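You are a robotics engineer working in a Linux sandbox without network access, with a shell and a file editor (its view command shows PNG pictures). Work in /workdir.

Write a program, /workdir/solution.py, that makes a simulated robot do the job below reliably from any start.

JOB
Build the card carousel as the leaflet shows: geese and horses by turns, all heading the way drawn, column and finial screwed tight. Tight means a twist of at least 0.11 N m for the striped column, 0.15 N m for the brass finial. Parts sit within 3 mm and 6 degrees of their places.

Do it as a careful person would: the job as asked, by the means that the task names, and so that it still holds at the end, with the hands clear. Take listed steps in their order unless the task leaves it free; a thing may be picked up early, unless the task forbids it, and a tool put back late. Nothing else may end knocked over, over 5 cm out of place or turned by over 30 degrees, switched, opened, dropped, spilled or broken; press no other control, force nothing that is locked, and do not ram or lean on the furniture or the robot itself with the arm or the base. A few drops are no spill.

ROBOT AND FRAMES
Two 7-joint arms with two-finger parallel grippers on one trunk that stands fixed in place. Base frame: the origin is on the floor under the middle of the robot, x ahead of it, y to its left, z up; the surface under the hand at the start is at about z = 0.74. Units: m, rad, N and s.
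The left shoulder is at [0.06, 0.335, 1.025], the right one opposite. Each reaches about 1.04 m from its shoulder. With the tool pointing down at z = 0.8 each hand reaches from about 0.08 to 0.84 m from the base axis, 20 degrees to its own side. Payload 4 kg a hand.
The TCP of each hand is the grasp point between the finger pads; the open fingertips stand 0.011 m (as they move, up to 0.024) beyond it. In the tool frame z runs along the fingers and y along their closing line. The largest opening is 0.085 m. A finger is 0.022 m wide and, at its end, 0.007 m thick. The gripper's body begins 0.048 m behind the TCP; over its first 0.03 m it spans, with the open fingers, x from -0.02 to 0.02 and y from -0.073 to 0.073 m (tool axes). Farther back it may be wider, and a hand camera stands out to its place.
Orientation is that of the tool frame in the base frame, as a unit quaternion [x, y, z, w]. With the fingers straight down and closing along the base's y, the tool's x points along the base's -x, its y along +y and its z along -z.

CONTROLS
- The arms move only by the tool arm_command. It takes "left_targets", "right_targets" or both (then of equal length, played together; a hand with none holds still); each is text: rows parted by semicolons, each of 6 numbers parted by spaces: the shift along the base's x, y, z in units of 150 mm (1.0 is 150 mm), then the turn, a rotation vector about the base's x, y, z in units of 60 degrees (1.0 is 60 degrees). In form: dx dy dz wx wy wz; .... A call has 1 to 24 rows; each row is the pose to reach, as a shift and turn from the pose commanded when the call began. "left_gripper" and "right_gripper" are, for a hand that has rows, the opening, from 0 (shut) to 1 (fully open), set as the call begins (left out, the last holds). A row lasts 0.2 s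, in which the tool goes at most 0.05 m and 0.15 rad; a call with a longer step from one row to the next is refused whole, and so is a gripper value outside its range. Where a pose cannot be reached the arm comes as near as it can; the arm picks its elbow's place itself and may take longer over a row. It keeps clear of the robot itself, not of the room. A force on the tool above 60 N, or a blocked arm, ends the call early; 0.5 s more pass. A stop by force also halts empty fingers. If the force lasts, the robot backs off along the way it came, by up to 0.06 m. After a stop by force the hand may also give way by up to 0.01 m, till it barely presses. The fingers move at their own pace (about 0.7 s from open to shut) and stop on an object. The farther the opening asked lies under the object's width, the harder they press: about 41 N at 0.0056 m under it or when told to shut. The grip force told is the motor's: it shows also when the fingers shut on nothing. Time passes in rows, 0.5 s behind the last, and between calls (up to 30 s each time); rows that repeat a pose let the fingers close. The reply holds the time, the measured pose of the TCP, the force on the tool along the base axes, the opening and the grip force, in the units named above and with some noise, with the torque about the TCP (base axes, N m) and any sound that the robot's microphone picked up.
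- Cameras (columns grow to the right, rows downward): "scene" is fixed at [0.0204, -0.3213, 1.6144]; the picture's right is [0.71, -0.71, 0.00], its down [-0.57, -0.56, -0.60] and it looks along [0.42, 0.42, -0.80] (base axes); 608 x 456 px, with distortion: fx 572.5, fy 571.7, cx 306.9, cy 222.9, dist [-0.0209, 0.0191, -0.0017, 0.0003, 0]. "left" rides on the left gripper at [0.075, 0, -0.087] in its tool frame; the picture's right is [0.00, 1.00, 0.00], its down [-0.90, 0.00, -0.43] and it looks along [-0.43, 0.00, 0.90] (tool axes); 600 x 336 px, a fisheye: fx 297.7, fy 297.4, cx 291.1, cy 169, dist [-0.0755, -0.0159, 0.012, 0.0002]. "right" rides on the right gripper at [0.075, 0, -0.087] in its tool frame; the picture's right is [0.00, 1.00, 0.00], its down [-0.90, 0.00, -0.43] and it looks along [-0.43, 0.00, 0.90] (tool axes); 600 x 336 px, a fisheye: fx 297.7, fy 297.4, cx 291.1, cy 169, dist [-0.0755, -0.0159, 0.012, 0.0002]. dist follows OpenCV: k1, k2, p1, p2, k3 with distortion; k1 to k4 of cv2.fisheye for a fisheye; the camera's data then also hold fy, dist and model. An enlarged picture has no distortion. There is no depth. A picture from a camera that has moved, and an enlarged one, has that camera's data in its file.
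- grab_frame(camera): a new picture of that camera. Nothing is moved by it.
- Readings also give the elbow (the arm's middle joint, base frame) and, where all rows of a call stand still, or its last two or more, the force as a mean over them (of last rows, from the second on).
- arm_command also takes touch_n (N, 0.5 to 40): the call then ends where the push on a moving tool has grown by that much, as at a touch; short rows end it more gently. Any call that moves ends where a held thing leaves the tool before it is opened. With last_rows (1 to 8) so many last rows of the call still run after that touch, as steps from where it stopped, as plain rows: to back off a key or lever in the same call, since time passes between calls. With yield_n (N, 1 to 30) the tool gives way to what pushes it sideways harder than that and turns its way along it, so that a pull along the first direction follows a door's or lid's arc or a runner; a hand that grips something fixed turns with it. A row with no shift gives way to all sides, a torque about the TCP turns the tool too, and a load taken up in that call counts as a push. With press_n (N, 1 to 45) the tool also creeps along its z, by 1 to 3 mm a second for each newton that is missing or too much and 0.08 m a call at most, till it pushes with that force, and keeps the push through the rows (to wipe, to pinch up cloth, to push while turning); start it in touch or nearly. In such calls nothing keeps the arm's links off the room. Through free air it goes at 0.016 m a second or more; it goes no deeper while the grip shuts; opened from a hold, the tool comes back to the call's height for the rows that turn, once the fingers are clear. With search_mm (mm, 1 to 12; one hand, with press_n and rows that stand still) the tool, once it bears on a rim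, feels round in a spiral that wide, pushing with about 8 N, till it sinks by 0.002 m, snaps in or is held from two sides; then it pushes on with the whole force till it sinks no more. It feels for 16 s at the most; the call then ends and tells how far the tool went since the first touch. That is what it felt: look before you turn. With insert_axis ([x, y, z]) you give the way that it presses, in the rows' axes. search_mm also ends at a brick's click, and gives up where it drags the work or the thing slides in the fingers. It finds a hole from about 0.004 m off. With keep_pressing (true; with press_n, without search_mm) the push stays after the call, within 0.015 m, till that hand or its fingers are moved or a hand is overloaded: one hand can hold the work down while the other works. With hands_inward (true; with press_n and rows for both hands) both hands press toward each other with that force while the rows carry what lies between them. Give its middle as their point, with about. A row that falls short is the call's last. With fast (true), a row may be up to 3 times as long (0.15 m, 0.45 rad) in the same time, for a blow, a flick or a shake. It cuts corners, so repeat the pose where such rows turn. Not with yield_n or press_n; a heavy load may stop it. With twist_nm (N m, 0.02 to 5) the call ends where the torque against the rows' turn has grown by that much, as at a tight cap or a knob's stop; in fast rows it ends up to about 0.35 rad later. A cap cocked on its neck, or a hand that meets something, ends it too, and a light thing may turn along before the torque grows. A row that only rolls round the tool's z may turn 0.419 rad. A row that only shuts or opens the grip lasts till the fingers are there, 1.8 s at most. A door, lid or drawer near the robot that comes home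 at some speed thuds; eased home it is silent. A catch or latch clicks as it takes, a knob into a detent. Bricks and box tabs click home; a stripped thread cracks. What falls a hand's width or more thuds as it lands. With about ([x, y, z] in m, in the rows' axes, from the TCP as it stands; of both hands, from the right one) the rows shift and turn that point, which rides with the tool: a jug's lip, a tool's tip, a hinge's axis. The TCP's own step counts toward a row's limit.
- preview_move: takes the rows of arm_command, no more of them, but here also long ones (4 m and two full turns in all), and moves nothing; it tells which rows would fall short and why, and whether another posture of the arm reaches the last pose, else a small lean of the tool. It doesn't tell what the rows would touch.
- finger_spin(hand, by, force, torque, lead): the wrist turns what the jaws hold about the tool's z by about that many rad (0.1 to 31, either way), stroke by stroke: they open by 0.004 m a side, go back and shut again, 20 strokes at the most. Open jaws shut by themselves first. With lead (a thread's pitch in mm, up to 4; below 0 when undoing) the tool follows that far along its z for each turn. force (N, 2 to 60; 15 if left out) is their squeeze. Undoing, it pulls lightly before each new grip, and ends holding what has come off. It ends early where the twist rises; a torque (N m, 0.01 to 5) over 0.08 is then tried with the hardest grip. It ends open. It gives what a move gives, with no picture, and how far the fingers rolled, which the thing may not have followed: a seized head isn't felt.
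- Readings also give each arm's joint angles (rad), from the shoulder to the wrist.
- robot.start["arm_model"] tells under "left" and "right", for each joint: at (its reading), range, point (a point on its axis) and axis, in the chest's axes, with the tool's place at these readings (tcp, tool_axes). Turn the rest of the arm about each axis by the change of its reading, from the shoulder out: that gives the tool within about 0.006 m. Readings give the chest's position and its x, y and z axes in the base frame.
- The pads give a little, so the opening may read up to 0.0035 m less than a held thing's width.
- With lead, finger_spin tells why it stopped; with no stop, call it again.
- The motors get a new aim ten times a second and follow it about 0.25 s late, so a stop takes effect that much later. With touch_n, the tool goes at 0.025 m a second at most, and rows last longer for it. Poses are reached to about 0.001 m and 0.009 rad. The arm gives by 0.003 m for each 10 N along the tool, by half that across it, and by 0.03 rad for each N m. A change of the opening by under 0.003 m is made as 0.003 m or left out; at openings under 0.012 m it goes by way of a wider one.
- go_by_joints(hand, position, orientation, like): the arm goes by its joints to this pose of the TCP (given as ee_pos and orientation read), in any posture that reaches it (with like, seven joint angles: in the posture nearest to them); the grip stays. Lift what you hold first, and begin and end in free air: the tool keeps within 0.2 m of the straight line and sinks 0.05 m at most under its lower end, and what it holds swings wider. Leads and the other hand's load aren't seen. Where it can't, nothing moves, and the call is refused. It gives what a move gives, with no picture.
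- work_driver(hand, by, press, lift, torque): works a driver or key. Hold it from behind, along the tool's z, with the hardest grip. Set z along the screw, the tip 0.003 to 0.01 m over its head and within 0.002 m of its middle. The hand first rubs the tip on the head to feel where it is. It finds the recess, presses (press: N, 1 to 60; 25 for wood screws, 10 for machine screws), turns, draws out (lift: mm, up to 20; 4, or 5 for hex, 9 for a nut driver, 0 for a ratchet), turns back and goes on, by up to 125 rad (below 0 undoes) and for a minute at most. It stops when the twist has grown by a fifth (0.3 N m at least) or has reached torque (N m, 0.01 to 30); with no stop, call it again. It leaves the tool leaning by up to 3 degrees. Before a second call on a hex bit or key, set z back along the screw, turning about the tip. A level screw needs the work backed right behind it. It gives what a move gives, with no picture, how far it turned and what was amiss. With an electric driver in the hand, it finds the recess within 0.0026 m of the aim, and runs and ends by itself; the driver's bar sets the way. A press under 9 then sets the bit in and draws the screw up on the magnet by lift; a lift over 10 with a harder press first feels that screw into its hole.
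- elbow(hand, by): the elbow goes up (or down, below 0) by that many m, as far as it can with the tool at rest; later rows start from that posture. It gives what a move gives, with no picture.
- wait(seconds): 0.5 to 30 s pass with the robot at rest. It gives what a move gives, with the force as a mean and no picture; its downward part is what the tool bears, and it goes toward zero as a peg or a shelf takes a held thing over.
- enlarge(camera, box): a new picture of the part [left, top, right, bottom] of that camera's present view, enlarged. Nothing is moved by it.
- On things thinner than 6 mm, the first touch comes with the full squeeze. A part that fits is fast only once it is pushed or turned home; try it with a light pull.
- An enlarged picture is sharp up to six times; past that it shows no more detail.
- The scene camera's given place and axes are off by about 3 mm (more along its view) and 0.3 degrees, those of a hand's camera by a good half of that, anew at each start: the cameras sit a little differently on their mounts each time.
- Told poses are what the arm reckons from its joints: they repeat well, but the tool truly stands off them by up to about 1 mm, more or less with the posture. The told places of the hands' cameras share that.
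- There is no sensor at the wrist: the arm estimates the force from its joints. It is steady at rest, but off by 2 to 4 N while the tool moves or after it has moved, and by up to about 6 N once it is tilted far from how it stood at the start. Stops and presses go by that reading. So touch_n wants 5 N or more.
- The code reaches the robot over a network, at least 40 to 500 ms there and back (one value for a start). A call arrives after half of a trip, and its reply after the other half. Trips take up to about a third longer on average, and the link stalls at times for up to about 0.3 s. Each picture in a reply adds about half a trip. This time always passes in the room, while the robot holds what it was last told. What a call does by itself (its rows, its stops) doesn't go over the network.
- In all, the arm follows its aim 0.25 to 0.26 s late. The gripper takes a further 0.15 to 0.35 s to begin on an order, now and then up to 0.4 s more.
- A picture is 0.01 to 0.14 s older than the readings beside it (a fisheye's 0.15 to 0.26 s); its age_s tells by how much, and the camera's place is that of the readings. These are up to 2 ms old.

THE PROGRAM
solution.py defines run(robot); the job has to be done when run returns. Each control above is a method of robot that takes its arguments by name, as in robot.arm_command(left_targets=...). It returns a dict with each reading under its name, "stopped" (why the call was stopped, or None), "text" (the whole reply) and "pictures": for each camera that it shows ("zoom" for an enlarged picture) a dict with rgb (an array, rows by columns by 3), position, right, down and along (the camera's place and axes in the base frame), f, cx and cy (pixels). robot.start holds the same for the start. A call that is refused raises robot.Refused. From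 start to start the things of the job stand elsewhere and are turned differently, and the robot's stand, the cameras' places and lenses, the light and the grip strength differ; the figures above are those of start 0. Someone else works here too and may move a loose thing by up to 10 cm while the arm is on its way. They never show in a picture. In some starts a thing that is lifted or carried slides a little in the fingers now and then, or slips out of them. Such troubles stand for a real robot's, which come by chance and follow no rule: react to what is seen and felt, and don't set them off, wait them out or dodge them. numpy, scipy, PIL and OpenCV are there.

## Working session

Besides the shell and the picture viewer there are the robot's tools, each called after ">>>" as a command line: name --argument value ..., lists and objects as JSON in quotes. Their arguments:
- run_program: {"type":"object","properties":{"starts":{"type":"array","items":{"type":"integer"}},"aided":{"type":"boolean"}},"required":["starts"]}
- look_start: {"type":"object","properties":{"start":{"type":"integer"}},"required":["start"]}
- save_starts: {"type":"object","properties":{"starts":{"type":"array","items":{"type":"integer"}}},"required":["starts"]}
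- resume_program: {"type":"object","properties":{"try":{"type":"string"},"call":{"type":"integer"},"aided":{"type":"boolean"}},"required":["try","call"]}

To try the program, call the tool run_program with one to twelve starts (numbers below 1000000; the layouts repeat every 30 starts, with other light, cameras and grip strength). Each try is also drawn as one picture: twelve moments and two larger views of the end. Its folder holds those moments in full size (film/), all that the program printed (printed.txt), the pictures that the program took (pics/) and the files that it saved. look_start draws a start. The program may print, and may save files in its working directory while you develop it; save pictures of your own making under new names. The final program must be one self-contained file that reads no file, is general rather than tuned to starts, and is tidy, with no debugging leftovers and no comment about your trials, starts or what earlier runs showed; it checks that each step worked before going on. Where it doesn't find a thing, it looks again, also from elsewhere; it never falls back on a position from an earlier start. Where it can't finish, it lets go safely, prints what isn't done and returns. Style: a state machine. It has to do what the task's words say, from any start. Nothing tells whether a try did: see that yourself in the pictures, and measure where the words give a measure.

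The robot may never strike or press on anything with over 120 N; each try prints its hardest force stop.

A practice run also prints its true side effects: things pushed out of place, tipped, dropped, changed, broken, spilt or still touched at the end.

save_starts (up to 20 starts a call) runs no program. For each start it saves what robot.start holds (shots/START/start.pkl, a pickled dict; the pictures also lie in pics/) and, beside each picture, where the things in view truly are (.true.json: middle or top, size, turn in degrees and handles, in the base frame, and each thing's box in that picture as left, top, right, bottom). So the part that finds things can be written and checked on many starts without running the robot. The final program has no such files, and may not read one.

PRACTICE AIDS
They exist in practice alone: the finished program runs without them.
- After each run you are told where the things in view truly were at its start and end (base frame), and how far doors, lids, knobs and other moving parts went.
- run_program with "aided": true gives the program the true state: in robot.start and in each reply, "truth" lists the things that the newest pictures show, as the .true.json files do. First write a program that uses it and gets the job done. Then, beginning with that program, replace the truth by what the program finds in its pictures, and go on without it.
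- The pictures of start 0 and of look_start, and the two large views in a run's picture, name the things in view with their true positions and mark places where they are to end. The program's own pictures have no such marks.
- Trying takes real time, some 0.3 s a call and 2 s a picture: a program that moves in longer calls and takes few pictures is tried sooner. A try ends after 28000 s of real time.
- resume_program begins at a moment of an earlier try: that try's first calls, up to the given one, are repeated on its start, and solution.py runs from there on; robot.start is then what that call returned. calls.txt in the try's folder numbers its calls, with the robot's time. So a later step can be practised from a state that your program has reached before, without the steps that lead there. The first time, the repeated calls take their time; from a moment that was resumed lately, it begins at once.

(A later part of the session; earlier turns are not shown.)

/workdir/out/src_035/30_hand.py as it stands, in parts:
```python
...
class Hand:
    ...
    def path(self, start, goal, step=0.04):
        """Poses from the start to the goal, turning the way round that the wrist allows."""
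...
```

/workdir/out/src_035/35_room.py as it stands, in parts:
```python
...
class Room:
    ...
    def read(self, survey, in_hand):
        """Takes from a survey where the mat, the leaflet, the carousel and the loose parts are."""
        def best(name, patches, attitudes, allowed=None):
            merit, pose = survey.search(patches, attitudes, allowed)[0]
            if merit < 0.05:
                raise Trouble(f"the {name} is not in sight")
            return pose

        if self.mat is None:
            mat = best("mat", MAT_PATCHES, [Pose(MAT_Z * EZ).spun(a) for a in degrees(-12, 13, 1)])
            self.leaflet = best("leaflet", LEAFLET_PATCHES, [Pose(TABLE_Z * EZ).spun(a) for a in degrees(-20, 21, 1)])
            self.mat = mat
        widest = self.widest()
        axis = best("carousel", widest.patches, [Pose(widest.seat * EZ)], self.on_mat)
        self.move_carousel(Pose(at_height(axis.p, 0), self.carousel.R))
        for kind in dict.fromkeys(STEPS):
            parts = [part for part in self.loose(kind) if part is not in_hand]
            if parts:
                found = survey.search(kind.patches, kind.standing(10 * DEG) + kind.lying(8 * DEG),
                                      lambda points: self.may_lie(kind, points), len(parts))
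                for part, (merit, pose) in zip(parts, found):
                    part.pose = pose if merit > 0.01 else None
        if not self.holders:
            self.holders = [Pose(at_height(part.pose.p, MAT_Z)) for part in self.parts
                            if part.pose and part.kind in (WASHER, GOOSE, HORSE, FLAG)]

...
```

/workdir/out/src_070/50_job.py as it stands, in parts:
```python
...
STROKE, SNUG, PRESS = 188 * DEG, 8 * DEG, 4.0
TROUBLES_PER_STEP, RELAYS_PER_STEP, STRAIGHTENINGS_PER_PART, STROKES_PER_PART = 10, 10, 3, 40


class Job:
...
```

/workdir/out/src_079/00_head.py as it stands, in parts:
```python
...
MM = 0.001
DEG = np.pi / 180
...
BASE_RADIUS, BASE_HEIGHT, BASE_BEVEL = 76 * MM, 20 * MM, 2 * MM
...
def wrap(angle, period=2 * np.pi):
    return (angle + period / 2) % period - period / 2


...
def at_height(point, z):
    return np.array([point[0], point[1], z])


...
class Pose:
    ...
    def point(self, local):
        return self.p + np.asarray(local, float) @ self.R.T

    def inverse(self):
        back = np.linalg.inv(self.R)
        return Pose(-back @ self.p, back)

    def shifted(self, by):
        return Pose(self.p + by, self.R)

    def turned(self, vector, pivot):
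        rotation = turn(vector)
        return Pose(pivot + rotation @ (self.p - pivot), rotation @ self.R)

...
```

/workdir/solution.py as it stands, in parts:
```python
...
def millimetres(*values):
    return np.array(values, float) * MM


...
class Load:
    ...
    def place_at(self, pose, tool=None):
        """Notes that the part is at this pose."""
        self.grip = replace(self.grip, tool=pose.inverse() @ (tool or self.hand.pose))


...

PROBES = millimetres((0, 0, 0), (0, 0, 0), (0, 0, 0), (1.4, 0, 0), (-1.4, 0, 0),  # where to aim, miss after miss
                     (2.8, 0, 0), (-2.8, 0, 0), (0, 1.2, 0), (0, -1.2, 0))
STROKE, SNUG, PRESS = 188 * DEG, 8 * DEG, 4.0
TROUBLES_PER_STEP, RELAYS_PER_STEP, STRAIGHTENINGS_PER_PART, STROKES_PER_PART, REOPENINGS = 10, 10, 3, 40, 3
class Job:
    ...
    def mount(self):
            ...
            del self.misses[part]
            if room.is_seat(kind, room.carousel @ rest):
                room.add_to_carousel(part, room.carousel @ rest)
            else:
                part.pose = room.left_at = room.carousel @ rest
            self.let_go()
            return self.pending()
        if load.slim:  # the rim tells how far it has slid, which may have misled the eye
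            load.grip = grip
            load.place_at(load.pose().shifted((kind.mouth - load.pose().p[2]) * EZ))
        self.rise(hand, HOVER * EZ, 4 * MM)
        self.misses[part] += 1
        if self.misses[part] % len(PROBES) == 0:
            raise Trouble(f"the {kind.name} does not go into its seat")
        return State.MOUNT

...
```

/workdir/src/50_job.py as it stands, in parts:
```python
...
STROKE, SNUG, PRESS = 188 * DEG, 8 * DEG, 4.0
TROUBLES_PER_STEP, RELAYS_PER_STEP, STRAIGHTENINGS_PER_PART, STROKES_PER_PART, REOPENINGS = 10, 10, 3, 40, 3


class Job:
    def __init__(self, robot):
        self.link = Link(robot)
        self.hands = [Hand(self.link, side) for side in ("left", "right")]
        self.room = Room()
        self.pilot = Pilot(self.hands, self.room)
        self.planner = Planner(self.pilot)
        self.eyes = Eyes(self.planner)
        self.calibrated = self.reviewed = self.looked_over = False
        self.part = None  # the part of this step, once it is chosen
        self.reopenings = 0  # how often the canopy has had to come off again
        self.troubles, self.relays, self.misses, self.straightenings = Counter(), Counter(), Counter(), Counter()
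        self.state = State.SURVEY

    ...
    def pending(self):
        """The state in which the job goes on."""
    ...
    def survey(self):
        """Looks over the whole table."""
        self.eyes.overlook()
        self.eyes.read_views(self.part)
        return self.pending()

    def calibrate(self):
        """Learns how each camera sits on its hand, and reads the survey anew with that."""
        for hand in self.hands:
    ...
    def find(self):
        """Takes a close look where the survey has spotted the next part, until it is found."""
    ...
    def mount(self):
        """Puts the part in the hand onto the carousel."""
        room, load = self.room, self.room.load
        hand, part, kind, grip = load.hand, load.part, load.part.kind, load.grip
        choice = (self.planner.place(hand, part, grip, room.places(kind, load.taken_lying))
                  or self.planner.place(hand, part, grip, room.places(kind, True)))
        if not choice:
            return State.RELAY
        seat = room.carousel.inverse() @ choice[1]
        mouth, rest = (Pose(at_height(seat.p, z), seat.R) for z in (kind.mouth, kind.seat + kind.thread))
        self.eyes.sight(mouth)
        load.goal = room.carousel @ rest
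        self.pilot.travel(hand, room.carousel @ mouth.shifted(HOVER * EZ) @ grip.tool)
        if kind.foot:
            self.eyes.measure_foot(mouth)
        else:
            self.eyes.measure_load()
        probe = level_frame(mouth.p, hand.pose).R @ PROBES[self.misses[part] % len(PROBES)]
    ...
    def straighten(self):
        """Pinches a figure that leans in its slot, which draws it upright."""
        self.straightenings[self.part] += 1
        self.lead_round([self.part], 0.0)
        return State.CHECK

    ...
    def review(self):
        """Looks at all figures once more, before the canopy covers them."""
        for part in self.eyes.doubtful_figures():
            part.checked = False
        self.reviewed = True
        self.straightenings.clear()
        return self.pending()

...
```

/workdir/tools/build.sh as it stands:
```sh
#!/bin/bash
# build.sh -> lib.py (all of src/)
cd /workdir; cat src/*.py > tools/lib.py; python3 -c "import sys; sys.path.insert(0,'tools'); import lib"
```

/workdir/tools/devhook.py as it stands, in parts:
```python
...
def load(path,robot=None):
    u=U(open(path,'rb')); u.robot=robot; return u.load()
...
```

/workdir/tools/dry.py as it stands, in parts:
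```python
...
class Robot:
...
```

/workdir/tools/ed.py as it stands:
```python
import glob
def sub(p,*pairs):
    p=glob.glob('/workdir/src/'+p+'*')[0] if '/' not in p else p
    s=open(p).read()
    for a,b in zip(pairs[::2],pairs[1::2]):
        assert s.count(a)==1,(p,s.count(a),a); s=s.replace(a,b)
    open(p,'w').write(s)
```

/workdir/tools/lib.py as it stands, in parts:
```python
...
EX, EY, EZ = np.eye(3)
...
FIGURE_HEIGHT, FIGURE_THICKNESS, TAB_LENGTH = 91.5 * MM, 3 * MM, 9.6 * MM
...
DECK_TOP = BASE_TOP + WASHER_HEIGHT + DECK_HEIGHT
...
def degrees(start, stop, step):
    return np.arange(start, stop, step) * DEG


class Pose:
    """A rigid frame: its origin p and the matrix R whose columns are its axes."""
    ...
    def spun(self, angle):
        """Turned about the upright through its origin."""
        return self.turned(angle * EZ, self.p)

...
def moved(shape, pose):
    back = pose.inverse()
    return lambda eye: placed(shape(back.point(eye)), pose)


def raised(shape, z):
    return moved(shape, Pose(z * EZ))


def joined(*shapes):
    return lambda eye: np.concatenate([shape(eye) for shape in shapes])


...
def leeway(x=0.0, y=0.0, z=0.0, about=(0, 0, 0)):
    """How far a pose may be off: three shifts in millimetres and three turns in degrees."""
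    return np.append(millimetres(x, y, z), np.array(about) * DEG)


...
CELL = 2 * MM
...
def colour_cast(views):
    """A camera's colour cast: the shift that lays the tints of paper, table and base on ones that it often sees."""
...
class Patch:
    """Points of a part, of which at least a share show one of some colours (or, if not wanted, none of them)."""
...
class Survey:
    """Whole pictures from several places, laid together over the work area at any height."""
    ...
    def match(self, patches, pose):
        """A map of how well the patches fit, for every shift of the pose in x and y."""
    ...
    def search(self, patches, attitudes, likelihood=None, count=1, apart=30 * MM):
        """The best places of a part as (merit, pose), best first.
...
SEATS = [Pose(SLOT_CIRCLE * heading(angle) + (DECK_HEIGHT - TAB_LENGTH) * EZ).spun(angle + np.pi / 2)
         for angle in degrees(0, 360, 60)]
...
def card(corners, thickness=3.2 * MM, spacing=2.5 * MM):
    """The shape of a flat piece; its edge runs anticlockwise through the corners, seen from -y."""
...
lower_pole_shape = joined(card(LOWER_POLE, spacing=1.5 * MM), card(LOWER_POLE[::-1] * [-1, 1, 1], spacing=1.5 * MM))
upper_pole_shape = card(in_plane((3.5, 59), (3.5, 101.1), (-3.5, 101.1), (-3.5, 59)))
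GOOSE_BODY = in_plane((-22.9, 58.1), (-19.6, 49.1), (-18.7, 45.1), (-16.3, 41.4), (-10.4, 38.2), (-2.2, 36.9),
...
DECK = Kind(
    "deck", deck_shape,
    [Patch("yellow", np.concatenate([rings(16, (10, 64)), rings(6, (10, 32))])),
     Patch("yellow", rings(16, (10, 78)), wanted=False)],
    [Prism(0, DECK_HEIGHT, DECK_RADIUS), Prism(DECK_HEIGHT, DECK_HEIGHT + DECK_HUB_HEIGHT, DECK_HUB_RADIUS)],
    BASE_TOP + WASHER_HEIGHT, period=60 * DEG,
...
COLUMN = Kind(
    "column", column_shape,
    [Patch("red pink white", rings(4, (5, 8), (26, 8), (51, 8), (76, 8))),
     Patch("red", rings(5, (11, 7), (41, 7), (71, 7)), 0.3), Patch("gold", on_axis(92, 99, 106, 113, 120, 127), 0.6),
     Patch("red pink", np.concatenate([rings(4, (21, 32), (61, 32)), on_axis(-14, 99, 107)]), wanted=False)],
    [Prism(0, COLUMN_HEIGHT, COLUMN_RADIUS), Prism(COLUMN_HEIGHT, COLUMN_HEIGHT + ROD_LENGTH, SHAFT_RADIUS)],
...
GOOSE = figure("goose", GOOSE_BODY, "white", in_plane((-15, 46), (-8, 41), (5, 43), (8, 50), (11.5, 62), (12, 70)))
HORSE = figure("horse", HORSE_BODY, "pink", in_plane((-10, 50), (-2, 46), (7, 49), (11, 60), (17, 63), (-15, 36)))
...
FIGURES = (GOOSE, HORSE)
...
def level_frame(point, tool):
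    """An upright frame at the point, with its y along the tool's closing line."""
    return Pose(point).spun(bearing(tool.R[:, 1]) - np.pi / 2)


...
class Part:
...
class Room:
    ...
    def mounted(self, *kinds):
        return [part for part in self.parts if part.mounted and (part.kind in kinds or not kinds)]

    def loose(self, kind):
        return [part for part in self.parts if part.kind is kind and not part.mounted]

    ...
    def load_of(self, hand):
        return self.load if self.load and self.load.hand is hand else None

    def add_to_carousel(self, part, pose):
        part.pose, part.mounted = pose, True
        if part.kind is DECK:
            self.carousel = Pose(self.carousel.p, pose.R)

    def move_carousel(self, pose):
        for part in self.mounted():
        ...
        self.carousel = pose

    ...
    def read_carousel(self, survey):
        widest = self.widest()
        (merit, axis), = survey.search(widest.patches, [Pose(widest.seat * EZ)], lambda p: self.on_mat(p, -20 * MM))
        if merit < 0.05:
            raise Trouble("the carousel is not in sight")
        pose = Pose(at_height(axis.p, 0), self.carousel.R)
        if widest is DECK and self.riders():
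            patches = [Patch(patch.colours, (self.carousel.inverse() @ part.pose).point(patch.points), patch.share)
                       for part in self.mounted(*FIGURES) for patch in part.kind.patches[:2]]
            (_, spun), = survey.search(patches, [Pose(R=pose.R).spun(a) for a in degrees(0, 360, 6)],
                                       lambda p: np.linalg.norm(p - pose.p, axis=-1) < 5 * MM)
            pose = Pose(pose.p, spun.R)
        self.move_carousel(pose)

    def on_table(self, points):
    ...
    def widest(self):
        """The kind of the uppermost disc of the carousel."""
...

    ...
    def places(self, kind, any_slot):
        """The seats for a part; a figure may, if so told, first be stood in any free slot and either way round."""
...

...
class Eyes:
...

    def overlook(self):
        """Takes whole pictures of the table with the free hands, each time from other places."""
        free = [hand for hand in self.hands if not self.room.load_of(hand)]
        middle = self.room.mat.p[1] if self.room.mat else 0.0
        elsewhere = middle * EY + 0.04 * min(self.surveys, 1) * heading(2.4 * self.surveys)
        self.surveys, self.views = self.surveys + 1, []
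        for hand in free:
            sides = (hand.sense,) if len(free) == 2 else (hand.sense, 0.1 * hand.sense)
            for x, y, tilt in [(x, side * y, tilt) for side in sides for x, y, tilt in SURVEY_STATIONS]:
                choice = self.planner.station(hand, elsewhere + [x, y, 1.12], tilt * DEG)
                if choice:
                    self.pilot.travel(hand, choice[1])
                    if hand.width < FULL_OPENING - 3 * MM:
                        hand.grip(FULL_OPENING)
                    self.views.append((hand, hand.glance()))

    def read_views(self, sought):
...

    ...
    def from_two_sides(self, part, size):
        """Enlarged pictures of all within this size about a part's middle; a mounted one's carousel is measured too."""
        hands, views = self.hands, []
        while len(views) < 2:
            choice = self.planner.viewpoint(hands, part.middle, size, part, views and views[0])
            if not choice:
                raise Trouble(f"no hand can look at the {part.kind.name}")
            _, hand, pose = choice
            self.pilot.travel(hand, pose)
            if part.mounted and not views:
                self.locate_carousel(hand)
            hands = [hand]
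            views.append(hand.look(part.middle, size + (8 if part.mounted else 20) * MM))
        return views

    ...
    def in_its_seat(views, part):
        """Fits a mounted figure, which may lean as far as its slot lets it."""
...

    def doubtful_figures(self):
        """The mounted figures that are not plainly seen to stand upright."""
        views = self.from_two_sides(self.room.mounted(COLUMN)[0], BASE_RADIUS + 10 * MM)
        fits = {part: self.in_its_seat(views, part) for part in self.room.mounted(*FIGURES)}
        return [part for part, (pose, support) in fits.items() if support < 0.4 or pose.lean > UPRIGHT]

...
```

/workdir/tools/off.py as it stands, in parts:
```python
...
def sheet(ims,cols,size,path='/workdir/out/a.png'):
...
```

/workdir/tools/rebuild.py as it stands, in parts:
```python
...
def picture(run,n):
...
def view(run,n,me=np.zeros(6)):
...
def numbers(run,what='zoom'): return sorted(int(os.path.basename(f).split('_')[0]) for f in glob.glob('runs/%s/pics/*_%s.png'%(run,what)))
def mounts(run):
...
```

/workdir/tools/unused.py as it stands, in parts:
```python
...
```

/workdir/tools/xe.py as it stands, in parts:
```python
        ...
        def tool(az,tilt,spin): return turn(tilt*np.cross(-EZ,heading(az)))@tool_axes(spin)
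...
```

```bash
cd /workdir && cat > tools/seats2.py <<'E'
# per-seat merits of the surveys of self-contained runs
import sys; sys.path.insert(0,'/workdir/tools')
from rebuild import *
def surveys(run):
    ns=sorted((n,s) for s in ('left','right') for n in numbers(run,s) if n>0)
    ns=[(n,s) for n,s in ns if picture(run,n)['position'][2]>1.10]
    groups=[]
    for n,s in ns:
        if groups and n-groups[-1][-1][0]<16: groups[-1].append((n,s))
        else: groups.append([(n,s)])
    return [g for g in groups[1:] if len(g)>=6]
for run in sys.argv[1:]:
    m=mounts(run)
    for g in surveys(run):
        vs=[view(run,n,m[s]) for n,s in g]
        casts={s:colour_cast([v for v,(n,t) in zip(vs,g) if t==s]) for _,s in g}
        sv=Survey(vs,[casts[s] for _,s in g])
        (merit,axis),=sv.search(DECK.patches,[Pose(DECK.seat*EZ)],lambda p:np.linalg.norm(p[...,:2]-m['base'].p[:2],axis=-1)<.02)
        if merit<.2: print(run,g[0],'no deck'); continue
        cell=tuple(np.round((axis.p[:2]-sv.corner)/CELL).astype(int))
        def M(kind,a):
            pose=Pose(DECK.seat*EZ).spun(a)@SEATS[0]
            t=sv.match(kind.patches[:2],pose); return t[cell[0]-1:cell[0]+2,cell[1]-1:cell[1]+2].max()
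        T=np.array([[M(k,a) for a in degrees(0,360,6)] for k in FIGURES]).reshape(2,6,10)
        b=T.max(0).sum(0).argmax()
        print(run,g[0],len(g),'yaw',b*6); print('   goose',' '.join('%.2f'%x for x in T[0,:,b]),'| horse',' '.join('%.2f'%x for x in T[1,:,b]))
E
timeout 560 python tools/seats2.py 080_start110 079_start109 080_start112 080_start113 080_start115 080_start116
```

```text
080_start110 (187, 'left') no deck
080_start110 (784, 'left') 8 yaw 54
   goose 0.11 0.54 0.17 0.52 0.13 0.58 | horse 0.94 0.06 0.37 0.06 0.16 0.05
080_start110 (884, 'left') 8 yaw 48
   goose 0.08 0.50 0.07 0.41 0.14 0.55 | horse 1.00 0.07 0.40 0.03 0.37 0.04
080_start110 (1162, 'right') 8 yaw 54
   goose 0.12 0.58 0.11 0.57 0.02 0.59 | horse 1.00 0.12 0.39 0.03 0.02 0.03
080_start110 (1408, 'left') 8 yaw 54
   goose 0.21 0.51 0.11 0.51 0.14 0.63 | horse 1.00 0.15 0.16 0.10 0.82 0.07
079_start109 (488, 'left') 8 yaw 24
   goose 0.11 0.77 0.03 0.98 0.11 0.21 | horse 0.18 0.16 0.01 0.02 0.13 0.04
080_start112 (201, 'left') no deck
080_start113 (1028, 'left') 8 yaw 18
   goose 0.24 0.63 0.15 0.53 0.11 0.41 | horse 0.99 0.37 0.83 0.05 1.00 0.17
080_start115 (138, 'left') no deck
080_start115 (655, 'left') 8 yaw 24
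   goose 0.18 0.75 0.05 0.54 0.21 0.43 | horse 0.16 0.03 0.02 0.04 0.27 0.03Traceback (most recent call last):
  File "/workdir/tools/seats2.py", line 13, in <module>
    m=mounts(run)
  File "/workdir/tools/rebuild.py", line 18, in mounts
    h=Hand.__new__(Hand); h.side=side; res['base']=h.calibrate(vs,base_shape,[p for p,s in ps],MAT_Z); res[side]=h.mount_error
                                                   ~~~~~~~~~~~^^^^^^^^^^^^^^^^^^^^^^^^^^^^^^^^^^^^^^^
  File "/workdir/tools/lib.py", line 1245, in calibrate
    raise Trouble(f"the {self.side} camera's views of the base do not agree")
lib.Trouble: the left camera's views of the base do not agree
```

```bash
cd /workdir && cat > /tmp/e2.py <<'E'
import sys; sys.path.insert(0,'/workdir/tools')
from ed import *
sub('35_room','''        pose = Pose(at_height(axis.p, 0), self.carousel.R)
        if widest is DECK and self.riders():
            patches = [Patch(patch.colours, (self.carousel.inverse() @ part.pose).point(patch.points), patch.share)
                       for part in self.mounted(*FIGURES) for patch in part.kind.patches[:2]]
            (_, spun), = survey.search(patches, [Pose(R=pose.R).spun(a) for a in degrees(0, 360, 6)],
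                                       lambda p: np.linalg.norm(p - pose.p, axis=-1) < 5 * MM)
            pose = Pose(pose.p, spun.R)
        self.move_carousel(pose)
''','''        self.move_carousel(Pose(at_height(axis.p, 0), self.carousel.R))
''')
sub('45_eyes','''    def overlook(self):
        """Takes whole pictures of the table with the free hands, each time from other places."""
        free = [hand for hand in self.hands if not self.room.load_of(hand)]
        middle = self.room.mat.p[1] if self.room.mat else 0.0
''','''    def free_hands(self):
        return [hand for hand in self.hands if not self.room.load_of(hand)]

    def overlook(self):
        """Takes whole pictures of the table with the free hands, each time from other places."""
        free, middle = self.free_hands(), self.room.mat.p[1] if self.room.mat else 0.0
''','''        hands, views = self.hands, []
''','''        hands, views = self.free_hands(), []
''','''    def doubtful_figures(self):
''','''    def count_seats(self):
        """Measures how a deck with figures on it is turned.

        Slots and poles tell that up to whole seats; that it has turned on by whole seats takes clear evidence.
        """
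        def evidence(shift):
            return sum(seen[kind][(k + shift) % len(SEATS)] for k, kind in riders.items()) + 0.3 * (shift == 0)

        room, riders = self.room, self.room.riders()
        views = self.from_two_sides(Part(COLUMN, room.mounted(COLUMN)[0].pose), BASE_RADIUS)
        deck, _ = find(views, disc_shape, room.carousel.shifted(DECK.seat * EZ), leeway(9, 9))
        deck, _ = find(views, any_seats_shape, deck, leeway(0, 0, 0, (0, 0, 31)))
        seen = {kind: [self.in_its_seat(views, Part(kind, deck @ seat))[1] for seat in SEATS] for kind in FIGURES}
        room.move_carousel(deck.shifted(-DECK.seat * EZ).spun(max(range(len(SEATS)), key=evidence) * DECK.period))

    def doubtful_figures(self):
''')
sub('20_shapes','''upper_pole_shape = card(''','''any_seats_shape = joined(*[moved(shape, seat) for shape in (slot_shape, lower_pole_shape) for seat in SEATS])
upper_pole_shape = card(''')
sub('50_job','''        self.eyes.overlook()
        self.eyes.read_views(self.part)
        return self.pending()
''','''        self.eyes.overlook()
        self.eyes.read_views(self.part)
        if self.room.widest() is DECK and self.room.riders():
            self.eyes.count_seats()
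        return self.pending()
''','''        seat = room.carousel.inverse() @ choice[1]
''','''        self.reviewed = self.reviewed and kind not in FIGURES
        seat = room.carousel.inverse() @ choice[1]
''','''        self.straightenings[self.part] += 1
''','''        self.straightenings[self.part] += 1
        self.reviewed = self.reviewed and self.reviews >= REVIEWS
''','''        self.reviewed = True
        self.straightenings.clear()
''','''        self.reviewed, self.reviews = True, self.reviews + 1
        self.straightenings.clear()
''','''        self.reopenings = 0  # how often the canopy has had to come off again
''','''        self.reviews = 0
        self.reopenings = 0  # how often the canopy has had to come off again
''','''TROUBLES_PER_STEP, RELAYS_PER_STEP, STRAIGHTENINGS_PER_PART, STROKES_PER_PART, REOPENINGS = 10, 10, 3, 40, 3
''','''TROUBLES_PER_STEP, RELAYS_PER_STEP, STRAIGHTENINGS_PER_PART, STROKES_PER_PART = 10, 10, 3, 40
REVIEWS, REOPENINGS = 4, 3
''','''"""Looks at all figures once more, before the canopy covers them."""''','''"""Looks at all figures before the canopy covers them, as handling one may have tipped the others."""''')
E
python /tmp/e2.py && bash tools/build.sh && sed -n 60,198p src/00_head.py | grep -n "def spun" -A4
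cat > /tmp/c110.py <<'E'
import sys; sys.path.insert(0,'/workdir/tools')
from rebuild import *
import dry
run='080_start110'; m=mounts(run)
def test(ns,riders,yaw):
    vs=[view(run,n,m['right']) for n in ns]; out=[]
    for off in (0,25,-25,60,120,185,-70,-130):
        j=Job(dry.Robot(0)); room=j.room; room.move_carousel(Pose(at_height(m['base'].p+[.004,-.003,0],0)))
        for part in room.parts[1:4]: room.add_to_carousel(part,Pose(at_height(room.carousel.p,part.kind.seat)).spun((yaw+off)*DEG))
        for k,kind in riders.items(): room.add_to_carousel(room.loose(kind)[0],room.carousel.shifted(DECK.seat*EZ)@SEATS[k])
        j.eyes.from_two_sides=lambda *a: vs
        j.eyes.count_seats(); out.append('%d:%.1f'%(off,wrap(room.carousel.yaw-yaw*DEG)/DEG))
    print(ns,out,room.carousel.p*1e3)
test([582,589],{0:GOOSE},-7)
test([745,750],{0:GOOSE,2:GOOSE,4:GOOSE,1:HORSE,3:HORSE},-7)
test([1321,1326],{0:GOOSE,2:GOOSE,4:GOOSE,1:HORSE,3:HORSE,5:HORSE},-3)
E
python /tmp/c110.py
```

```text
118:    def spun(self, angle):
119-        """Turned about the upright through its origin."""
120-        return self.turned(angle * EZ, self.p)
121-
122-    def erect(self):
[582, 589] ['0:0.5', '25:0.5', '-25:0.5', '60:0.5', '120:0.5', '185:0.5', '-70:0.5', '-130:0.5'] [498.4  24.6   0. ]
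[745, 750] ['0:-0.1', '25:-0.1', '-25:-0.1', '60:-0.1', '120:-0.1', '185:-0.1', '-70:-0.1', '-130:-0.1'] [499.1  24.7   0. ]
[1321, 1326] ['0:0.2', '25:0.2', '-25:0.2', '60:120.2', '120:120.2', '185:-119.8', '-70:0.2', '-130:-119.8'] [500.1  24.4   0. ]
```

```bash
cd /workdir && cat > tools/sq.py <<'E'
# sq.py RUN... : sequence of pictures; S = survey, g = glances, numbers = enlarged pictures
import sys,glob,json,os
for run in sys.argv[1:]:
    fs=sorted((int(os.path.basename(f).split('_')[0]),f) for f in glob.glob('/workdir/runs/%s/pics/*.json'%run) if 'scene' not in f and 'true' not in f)
    out=[]
    for n,f in fs:
        t='z' if 'zoom' in f else 'S' if json.load(open(f))['position'][2]>1.10 else 'g'
        if out and out[-1][0]==t: out[-1][2]+=1
        else: out.append([t,n,1])
    print(run,' '.join('%s%d'%(t,c)+('@%d'%n if t!='z' else '') for t,n,c in out))
E
python tools/sq.py 079_start108 079_start109 080_start112 080_start113 080_start115 080_start116
```

```text
079_start108 g1@0 S9@0 z18 g3@139 z9 g7@200 z7 g3@261 z6 g3@299 z9 g5@403 z8 g3@459 z8 g3@509 z8 g3@566 z8 g3@616 z12 g7@692 z31 g5@863 z9 g3@916 z17 g3@1065 z9
079_start109 S10@0 z18 g3@139 z9 g3@192 z9 g3@244 z9 g3@351 z8 g3@401 z10 S8@488 z5 g5@556 z8 g3@608 z8 g3@662 z2 g3@682 z8 g3@734 z37 S2@928 g1@932 z9 g3@978 z17 g3@1120 z9
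080_start112 S10@0 z18 g3@143 z6 S8@201 z6 g3@268 z7 g5@314 z6 g7@355 z9 g3@471 z8 g3@522 z2 g3@539 z2 g3@555 z2 g3@572 z2 g3@588 z8 g3@647 z12 g3@727 z8 g5@776 z8 g3@838 z16 g3@919 z9 g5@971 z17 g3@1120 z9
080_start113 S10@0 z18 g7@140 z9 g3@205 z7 g3@250 z6 g3@291 z9 g3@400 z12 g3@475 z8 g3@531 z8 g7@580 z8 g5@642 z2 g3@667 z2 g3@687 z2 g3@708 z2 g3@728 z2 g3@750 z2 g3@770 z8 g3@821 z37 S8@1028 z11 g3@1112 z9 g3@1164 z17 g5@1314 z9
080_start115 S1@0 g1@0 S8@10 z15 S8@138 z6 g3@204 z9 g3@258 z9 g7@309 z9 g3@452 z8 g3@503 z2 g3@519 z8 g3@577 z10 S8@655 z3 g3@715 z6 g5@754 z5 g3@804 z12 g3@878 z8 g3@929 z2 g3@949 z2 g3@969 z43 S2@1177 g1@1181 z9 g3@1227 z17 g3@1367 z9
080_start116 S10@0 z14 S8@137 z6 g3@205 z6 S8@259 z6 g3@328 z7 g7@373 z6 g3@421 z9 g7@531 z8 g3@589 z8 g3@645 z8 g5@699 z2 g7@723 z2 g3@752 z2 g3@772 z2 g3@793 z8 g3@845 z2 g1@866 z2 g5@883 z6 S8@939 z3 g3@999 z9 g3@1064 z19 S2@1154 g1@1158 S1@1160 g1@1162 S1@1164 g1@1166 z9 g3@1215 z17 g3@1361 z9
```

```bash
cd /workdir && cat > /tmp/m.py <<'E'
import sys; sys.path.insert(0,'/workdir/tools')
from rebuild import *
ims=[]
for run,a,b in (('080_start112',515,589),('080_start113',635,771),('080_start116',692,794)):
    row=[]
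    zs=[n for n in numbers(run) if a<=n<=b]
    print(run,zs)
    for n in zs[1::2][:7]:
        im=cv2.resize(view(run,n).raw[...,::-1].copy(),(240,240),interpolation=cv2.INTER_AREA); cv2.putText(im,str(n),(3,16),0,.6,(0,255,255),2); row.append(im)
    row+=[np.zeros_like(row[0])]*(7-len(row)); ims+=row
    row=[]
    for n in zs[0::2][:7]:
        im=cv2.resize(view(run,n).raw[...,::-1].copy(),(240,240),interpolation=cv2.INTER_AREA); cv2.putText(im,str(n),(3,16),0,.6,(0,255,255),2); row.append(im)
    row+=[np.zeros_like(row[0])]*(7-len(row)); ims+=row
sheet(ims,7,240)
E
python /tmp/m.py
```

```text
080_start112 [518, 521, 535, 538, 551, 554, 568, 571, 584, 587]
080_start113 [636, 641, 660, 665, 681, 686, 701, 707, 722, 727, 743, 749, 764, 769]
080_start116 [693, 698, 717, 722, 746, 751, 766, 771, 787, 792]
```

View /workdir/out/a.png

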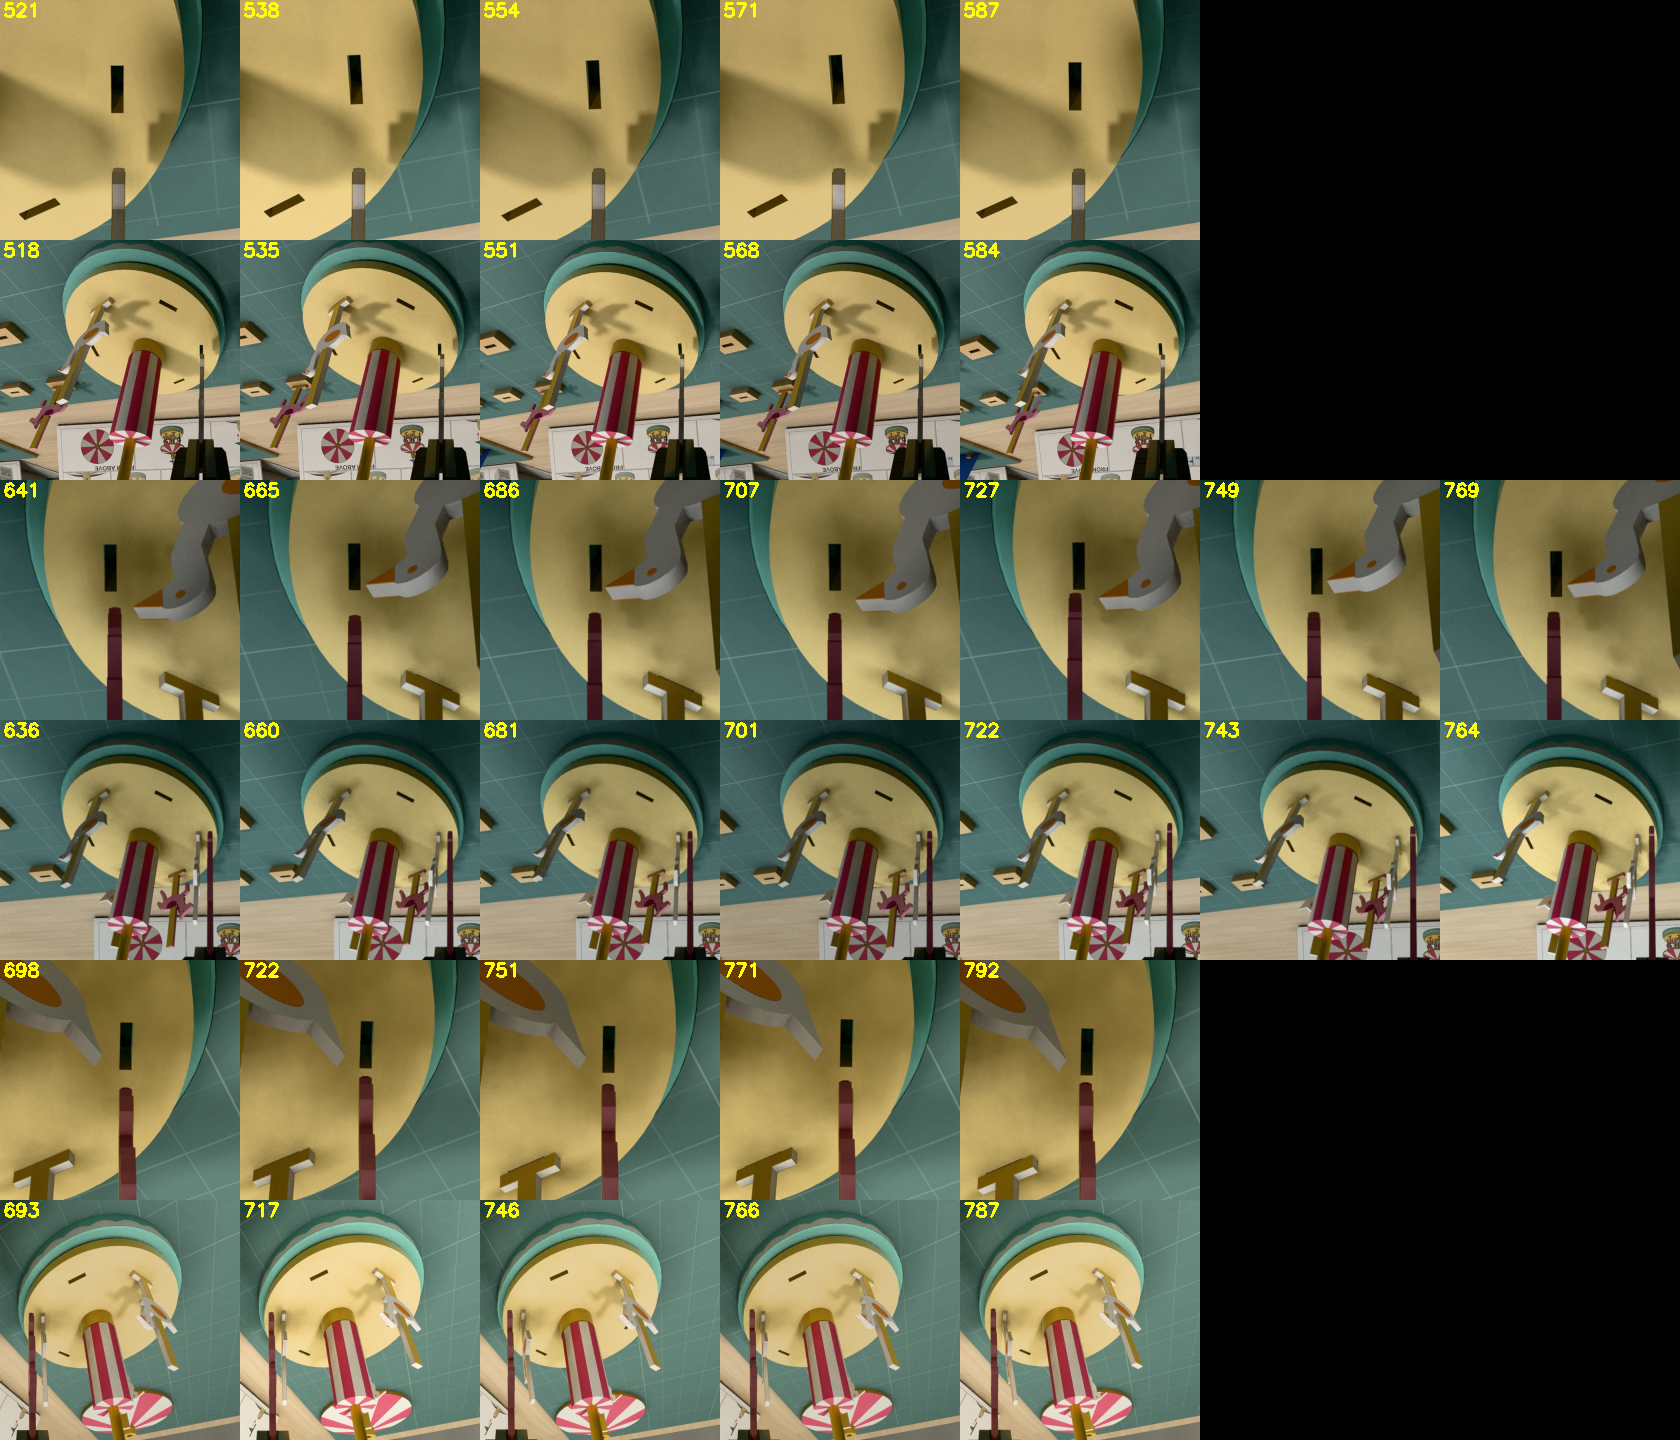

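```bash
cd /workdir && cat > /tmp/m2.py <<'E'
import sys; sys.path.insert(0,'/workdir/tools')
from rebuild import *
cases=(('080_start112',(521,538,554,571,587),(464+4,)),('080_start113',(641,665,686,707,727,749,769),()),('080_start116',(698,722,751,771,792),()),('080_start116',(844,865,882),()),('080_start115',(502,518),()),('080_start115',(928,948,968),()),('079_start109',(661,681),()),('080_start110',(1475,1492),()))
for run,ns,_ in cases:
    gl=sorted(numbers(run,'left')+numbers(run,'right')); zs=numbers(run); print(run)
    for n in ns:
        if n not in zs: n=min(zs,key=lambda z:abs(z-n))
        nxt=min(z for z in zs if z>n); g=[k for k in gl if n<k<nxt]
        side='left' if g[0] in numbers(run,'left') else 'right'
        try: me=mounts(run)[side]
        except Exception: me=np.zeros(6)
        v=view(run,n,me); last=view(run,g[-1],me).tool
        tilt=np.arccos(-v.tool.R[2,2])
        # slot: centre of picture region, fit
        frame=level_frame(v.tool.p,v.tool)
        best=max((find([v],raised(slot_shape,-TAB_LENGTH),Pose(at_height(v.tool.p,DECK_TOP),frame.R)@Pose(dx*EX),leeway(5,3,0,(0,0,4))) for dx in (-.006,0,.006)),key=lambda f:f[1])
        rel=lambda t:Pose(best[0].p,frame.R).inverse().point(t.p)*1e3
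        print('  %d tilt %.0f slot %.2f hover'%(n,tilt/DEG,best[1]),rel(v.tool),'last glance',rel(last),len(g))
E
python /tmp/m2.py
```

```text
080_start112
  521 tilt 35 slot 1.00 hover [ -4.6  -0.9 127.9] last glance [-13.1  -1.2 105.3] 3
  538 tilt 35 slot 1.00 hover [ -0.9   0.1 127.5] last glance [-13.   -0.6 104.9] 3
  554 tilt 34 slot 1.00 hover [ -1.4  -0.1 126.9] last glance [-13.4  -1.1 104.5] 3
  571 tilt 35 slot 1.00 hover [ -1.3  -0.3 127. ] last glance [-10.4  -0.3 104.9] 3
  587 tilt 35 slot 1.00 hover [ -3.   -0.5 127.4] last glance [-15.6  -1.3 105.2] 3
080_start113
  641 tilt 35 slot 1.00 hover [ -5.1   1.3 127.2] last glance [ -2.9   0.  104.9] 5
  665 tilt 35 slot 1.00 hover [ -4.9   0.1 130.4] last glance [ -4.9  -0.1 107.3] 3
  686 tilt 35 slot 1.00 hover [ -5.1   0.2 129.3] last glance [ -4.7   0.1 107. ] 3
  707 tilt 35 slot 1.00 hover [ -4.8   0.  129.7] last glance [ -3.4  -0.3 106.8] 3
  727 tilt 35 slot 1.00 hover [ -3.8  -0.5 129.2] last glance [  0.    0.8 110.9] 3
  749 tilt 35 slot 1.00 hover [ -4.1  -0.5 135.5] last glance [ -1.3  -0.1 113.5] 3
  769 tilt 35 slot 1.00 hover [ -5.3  -0.4 135.8] last glance [ -7.1   0.1 113.7] 3
080_start116
  698 tilt 35 slot 0.75 hover [ -3.9  -1.6 126.2] last glance [ -2.6  -1.3 104.2] 5
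  722 tilt 35 slot 0.88 hover [ -4.5  -1.8 124.6] last glance [  0.5  -1.7 102.5] 7
  751 tilt 35 slot 0.94 hover [ -4.5  -1.9 126.6] last glance [ -0.9  -2.  105.5] 3
  771 tilt 35 slot 1.00 hover [ -2.8  -1.6 126.4] last glance [  1.3  -1.3 104.7] 3
  792 tilt 35 slot 0.94 hover [ -4.6  -1.6 126.3] last glance [ -1.9  -0.9 104. ] 3
080_start116
  844 tilt 35 slot 1.00 hover [ -1.8  -1.2 127.1] last glance [ -3.6  -2.  105.5] 3
  865 tilt 35 slot 0.81 hover [ -2.   -0.2 126.2] last glance [ -2.   -0.2 126.3] 1
  882 tilt 35 slot 1.00 hover [ -3.   -0.4 140.8] last glance [ -0.9  -0.4 119. ] 5
080_start115
  502 tilt 35 slot 1.00 hover [ -3.    0.4 127.7] last glance [ -1.7  -0.  105.4] 3
  518 tilt 35 slot 0.94 hover [ -3.1  -0.7 128.9] last glance [ -4.2   0.5 107.1] 3
080_start115
  928 tilt 35 slot 1.00 hover [ -4.6  -0.2 127.5] last glance [ -5.4  -0.4 105.6] 3
  948 tilt 35 slot 1.00 hover [ -3.3  -0.2 128.5] last glance [ -6.7   0.1 106.9] 3
  968 tilt 35 slot 1.00 hover [ -3.6  -0.5 129.5] last glance [ -7.3  -0.  106.3] 3
079_start109
  661 tilt 35 slot 1.00 hover [ -3.1   0.2 126.5] last glance [  0.8   0.4 106. ] 3
  681 tilt 35 slot 1.00 hover [ -2.6   0.9 129.7] last glance [ -1.    0.4 108.3] 3
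080_start110
  1475 tilt 35 slot 0.69 hover [ -4.9  -0.2 126.7] last glance [ -4.9  -0.5 126.9] 1
  1492 tilt 35 slot 1.00 hover [ -4.2   0.8 138.8] last glance [  1.2  -0.3 116.5] 3
```

```bash
cd /workdir && cat > /tmp/e3.py <<'E'
import sys; sys.path.insert(0,'/workdir/tools')
from ed import *
sub('50_job','''PROBES = millimetres((0, 0, 0), (0, 0, 0), (0, 0, 0), (1.4, 0, 0), (-1.4, 0, 0),  # where to aim, miss after miss
                     (2.8, 0, 0), (-2.8, 0, 0), (0, 1.2, 0), (0, -1.2, 0))
''','''PROBES = millimetres((0, 0, 0), (0, 0, 0), (-1.4, 0, 0), (1.4, 0, 0), (0, 0, 0),  # where to aim, miss after miss
                     (-2.8, 0, 0), (2.8, 0, 0), (0, 1.2, 0), (0, -1.2, 0))
DECK_PLAY = 2 * MM  # how far the deck dips under a push at a slot
''','''            load.grip = grip
            load.place_at(load.pose().shifted((kind.mouth - load.pose().p[2]) * EZ))
''','''            load.grip, touched = grip, kind.mouth - (DECK_PLAY if kind in FIGURES else 0.0)
            load.place_at(load.pose().shifted((touched - load.pose().p[2]) * EZ))
''')
E
python /tmp/e3.py && bash tools/build.sh && cat src/*.py > solution.py && awk 'length>120' solution.py; python tools/unused.py; rm -rf out/src_081; cp -r src out/src_081
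```

```text
unused ['_', '__getitem__', '__init__', '__matmul__', '__post_init__', 'check', 'finish', 'look_over', 'mount', 'pick', 'relay', 'review', 'screw', 'turn_deck', 'unscrew']
undefined ['refusal', 'trouble']
```

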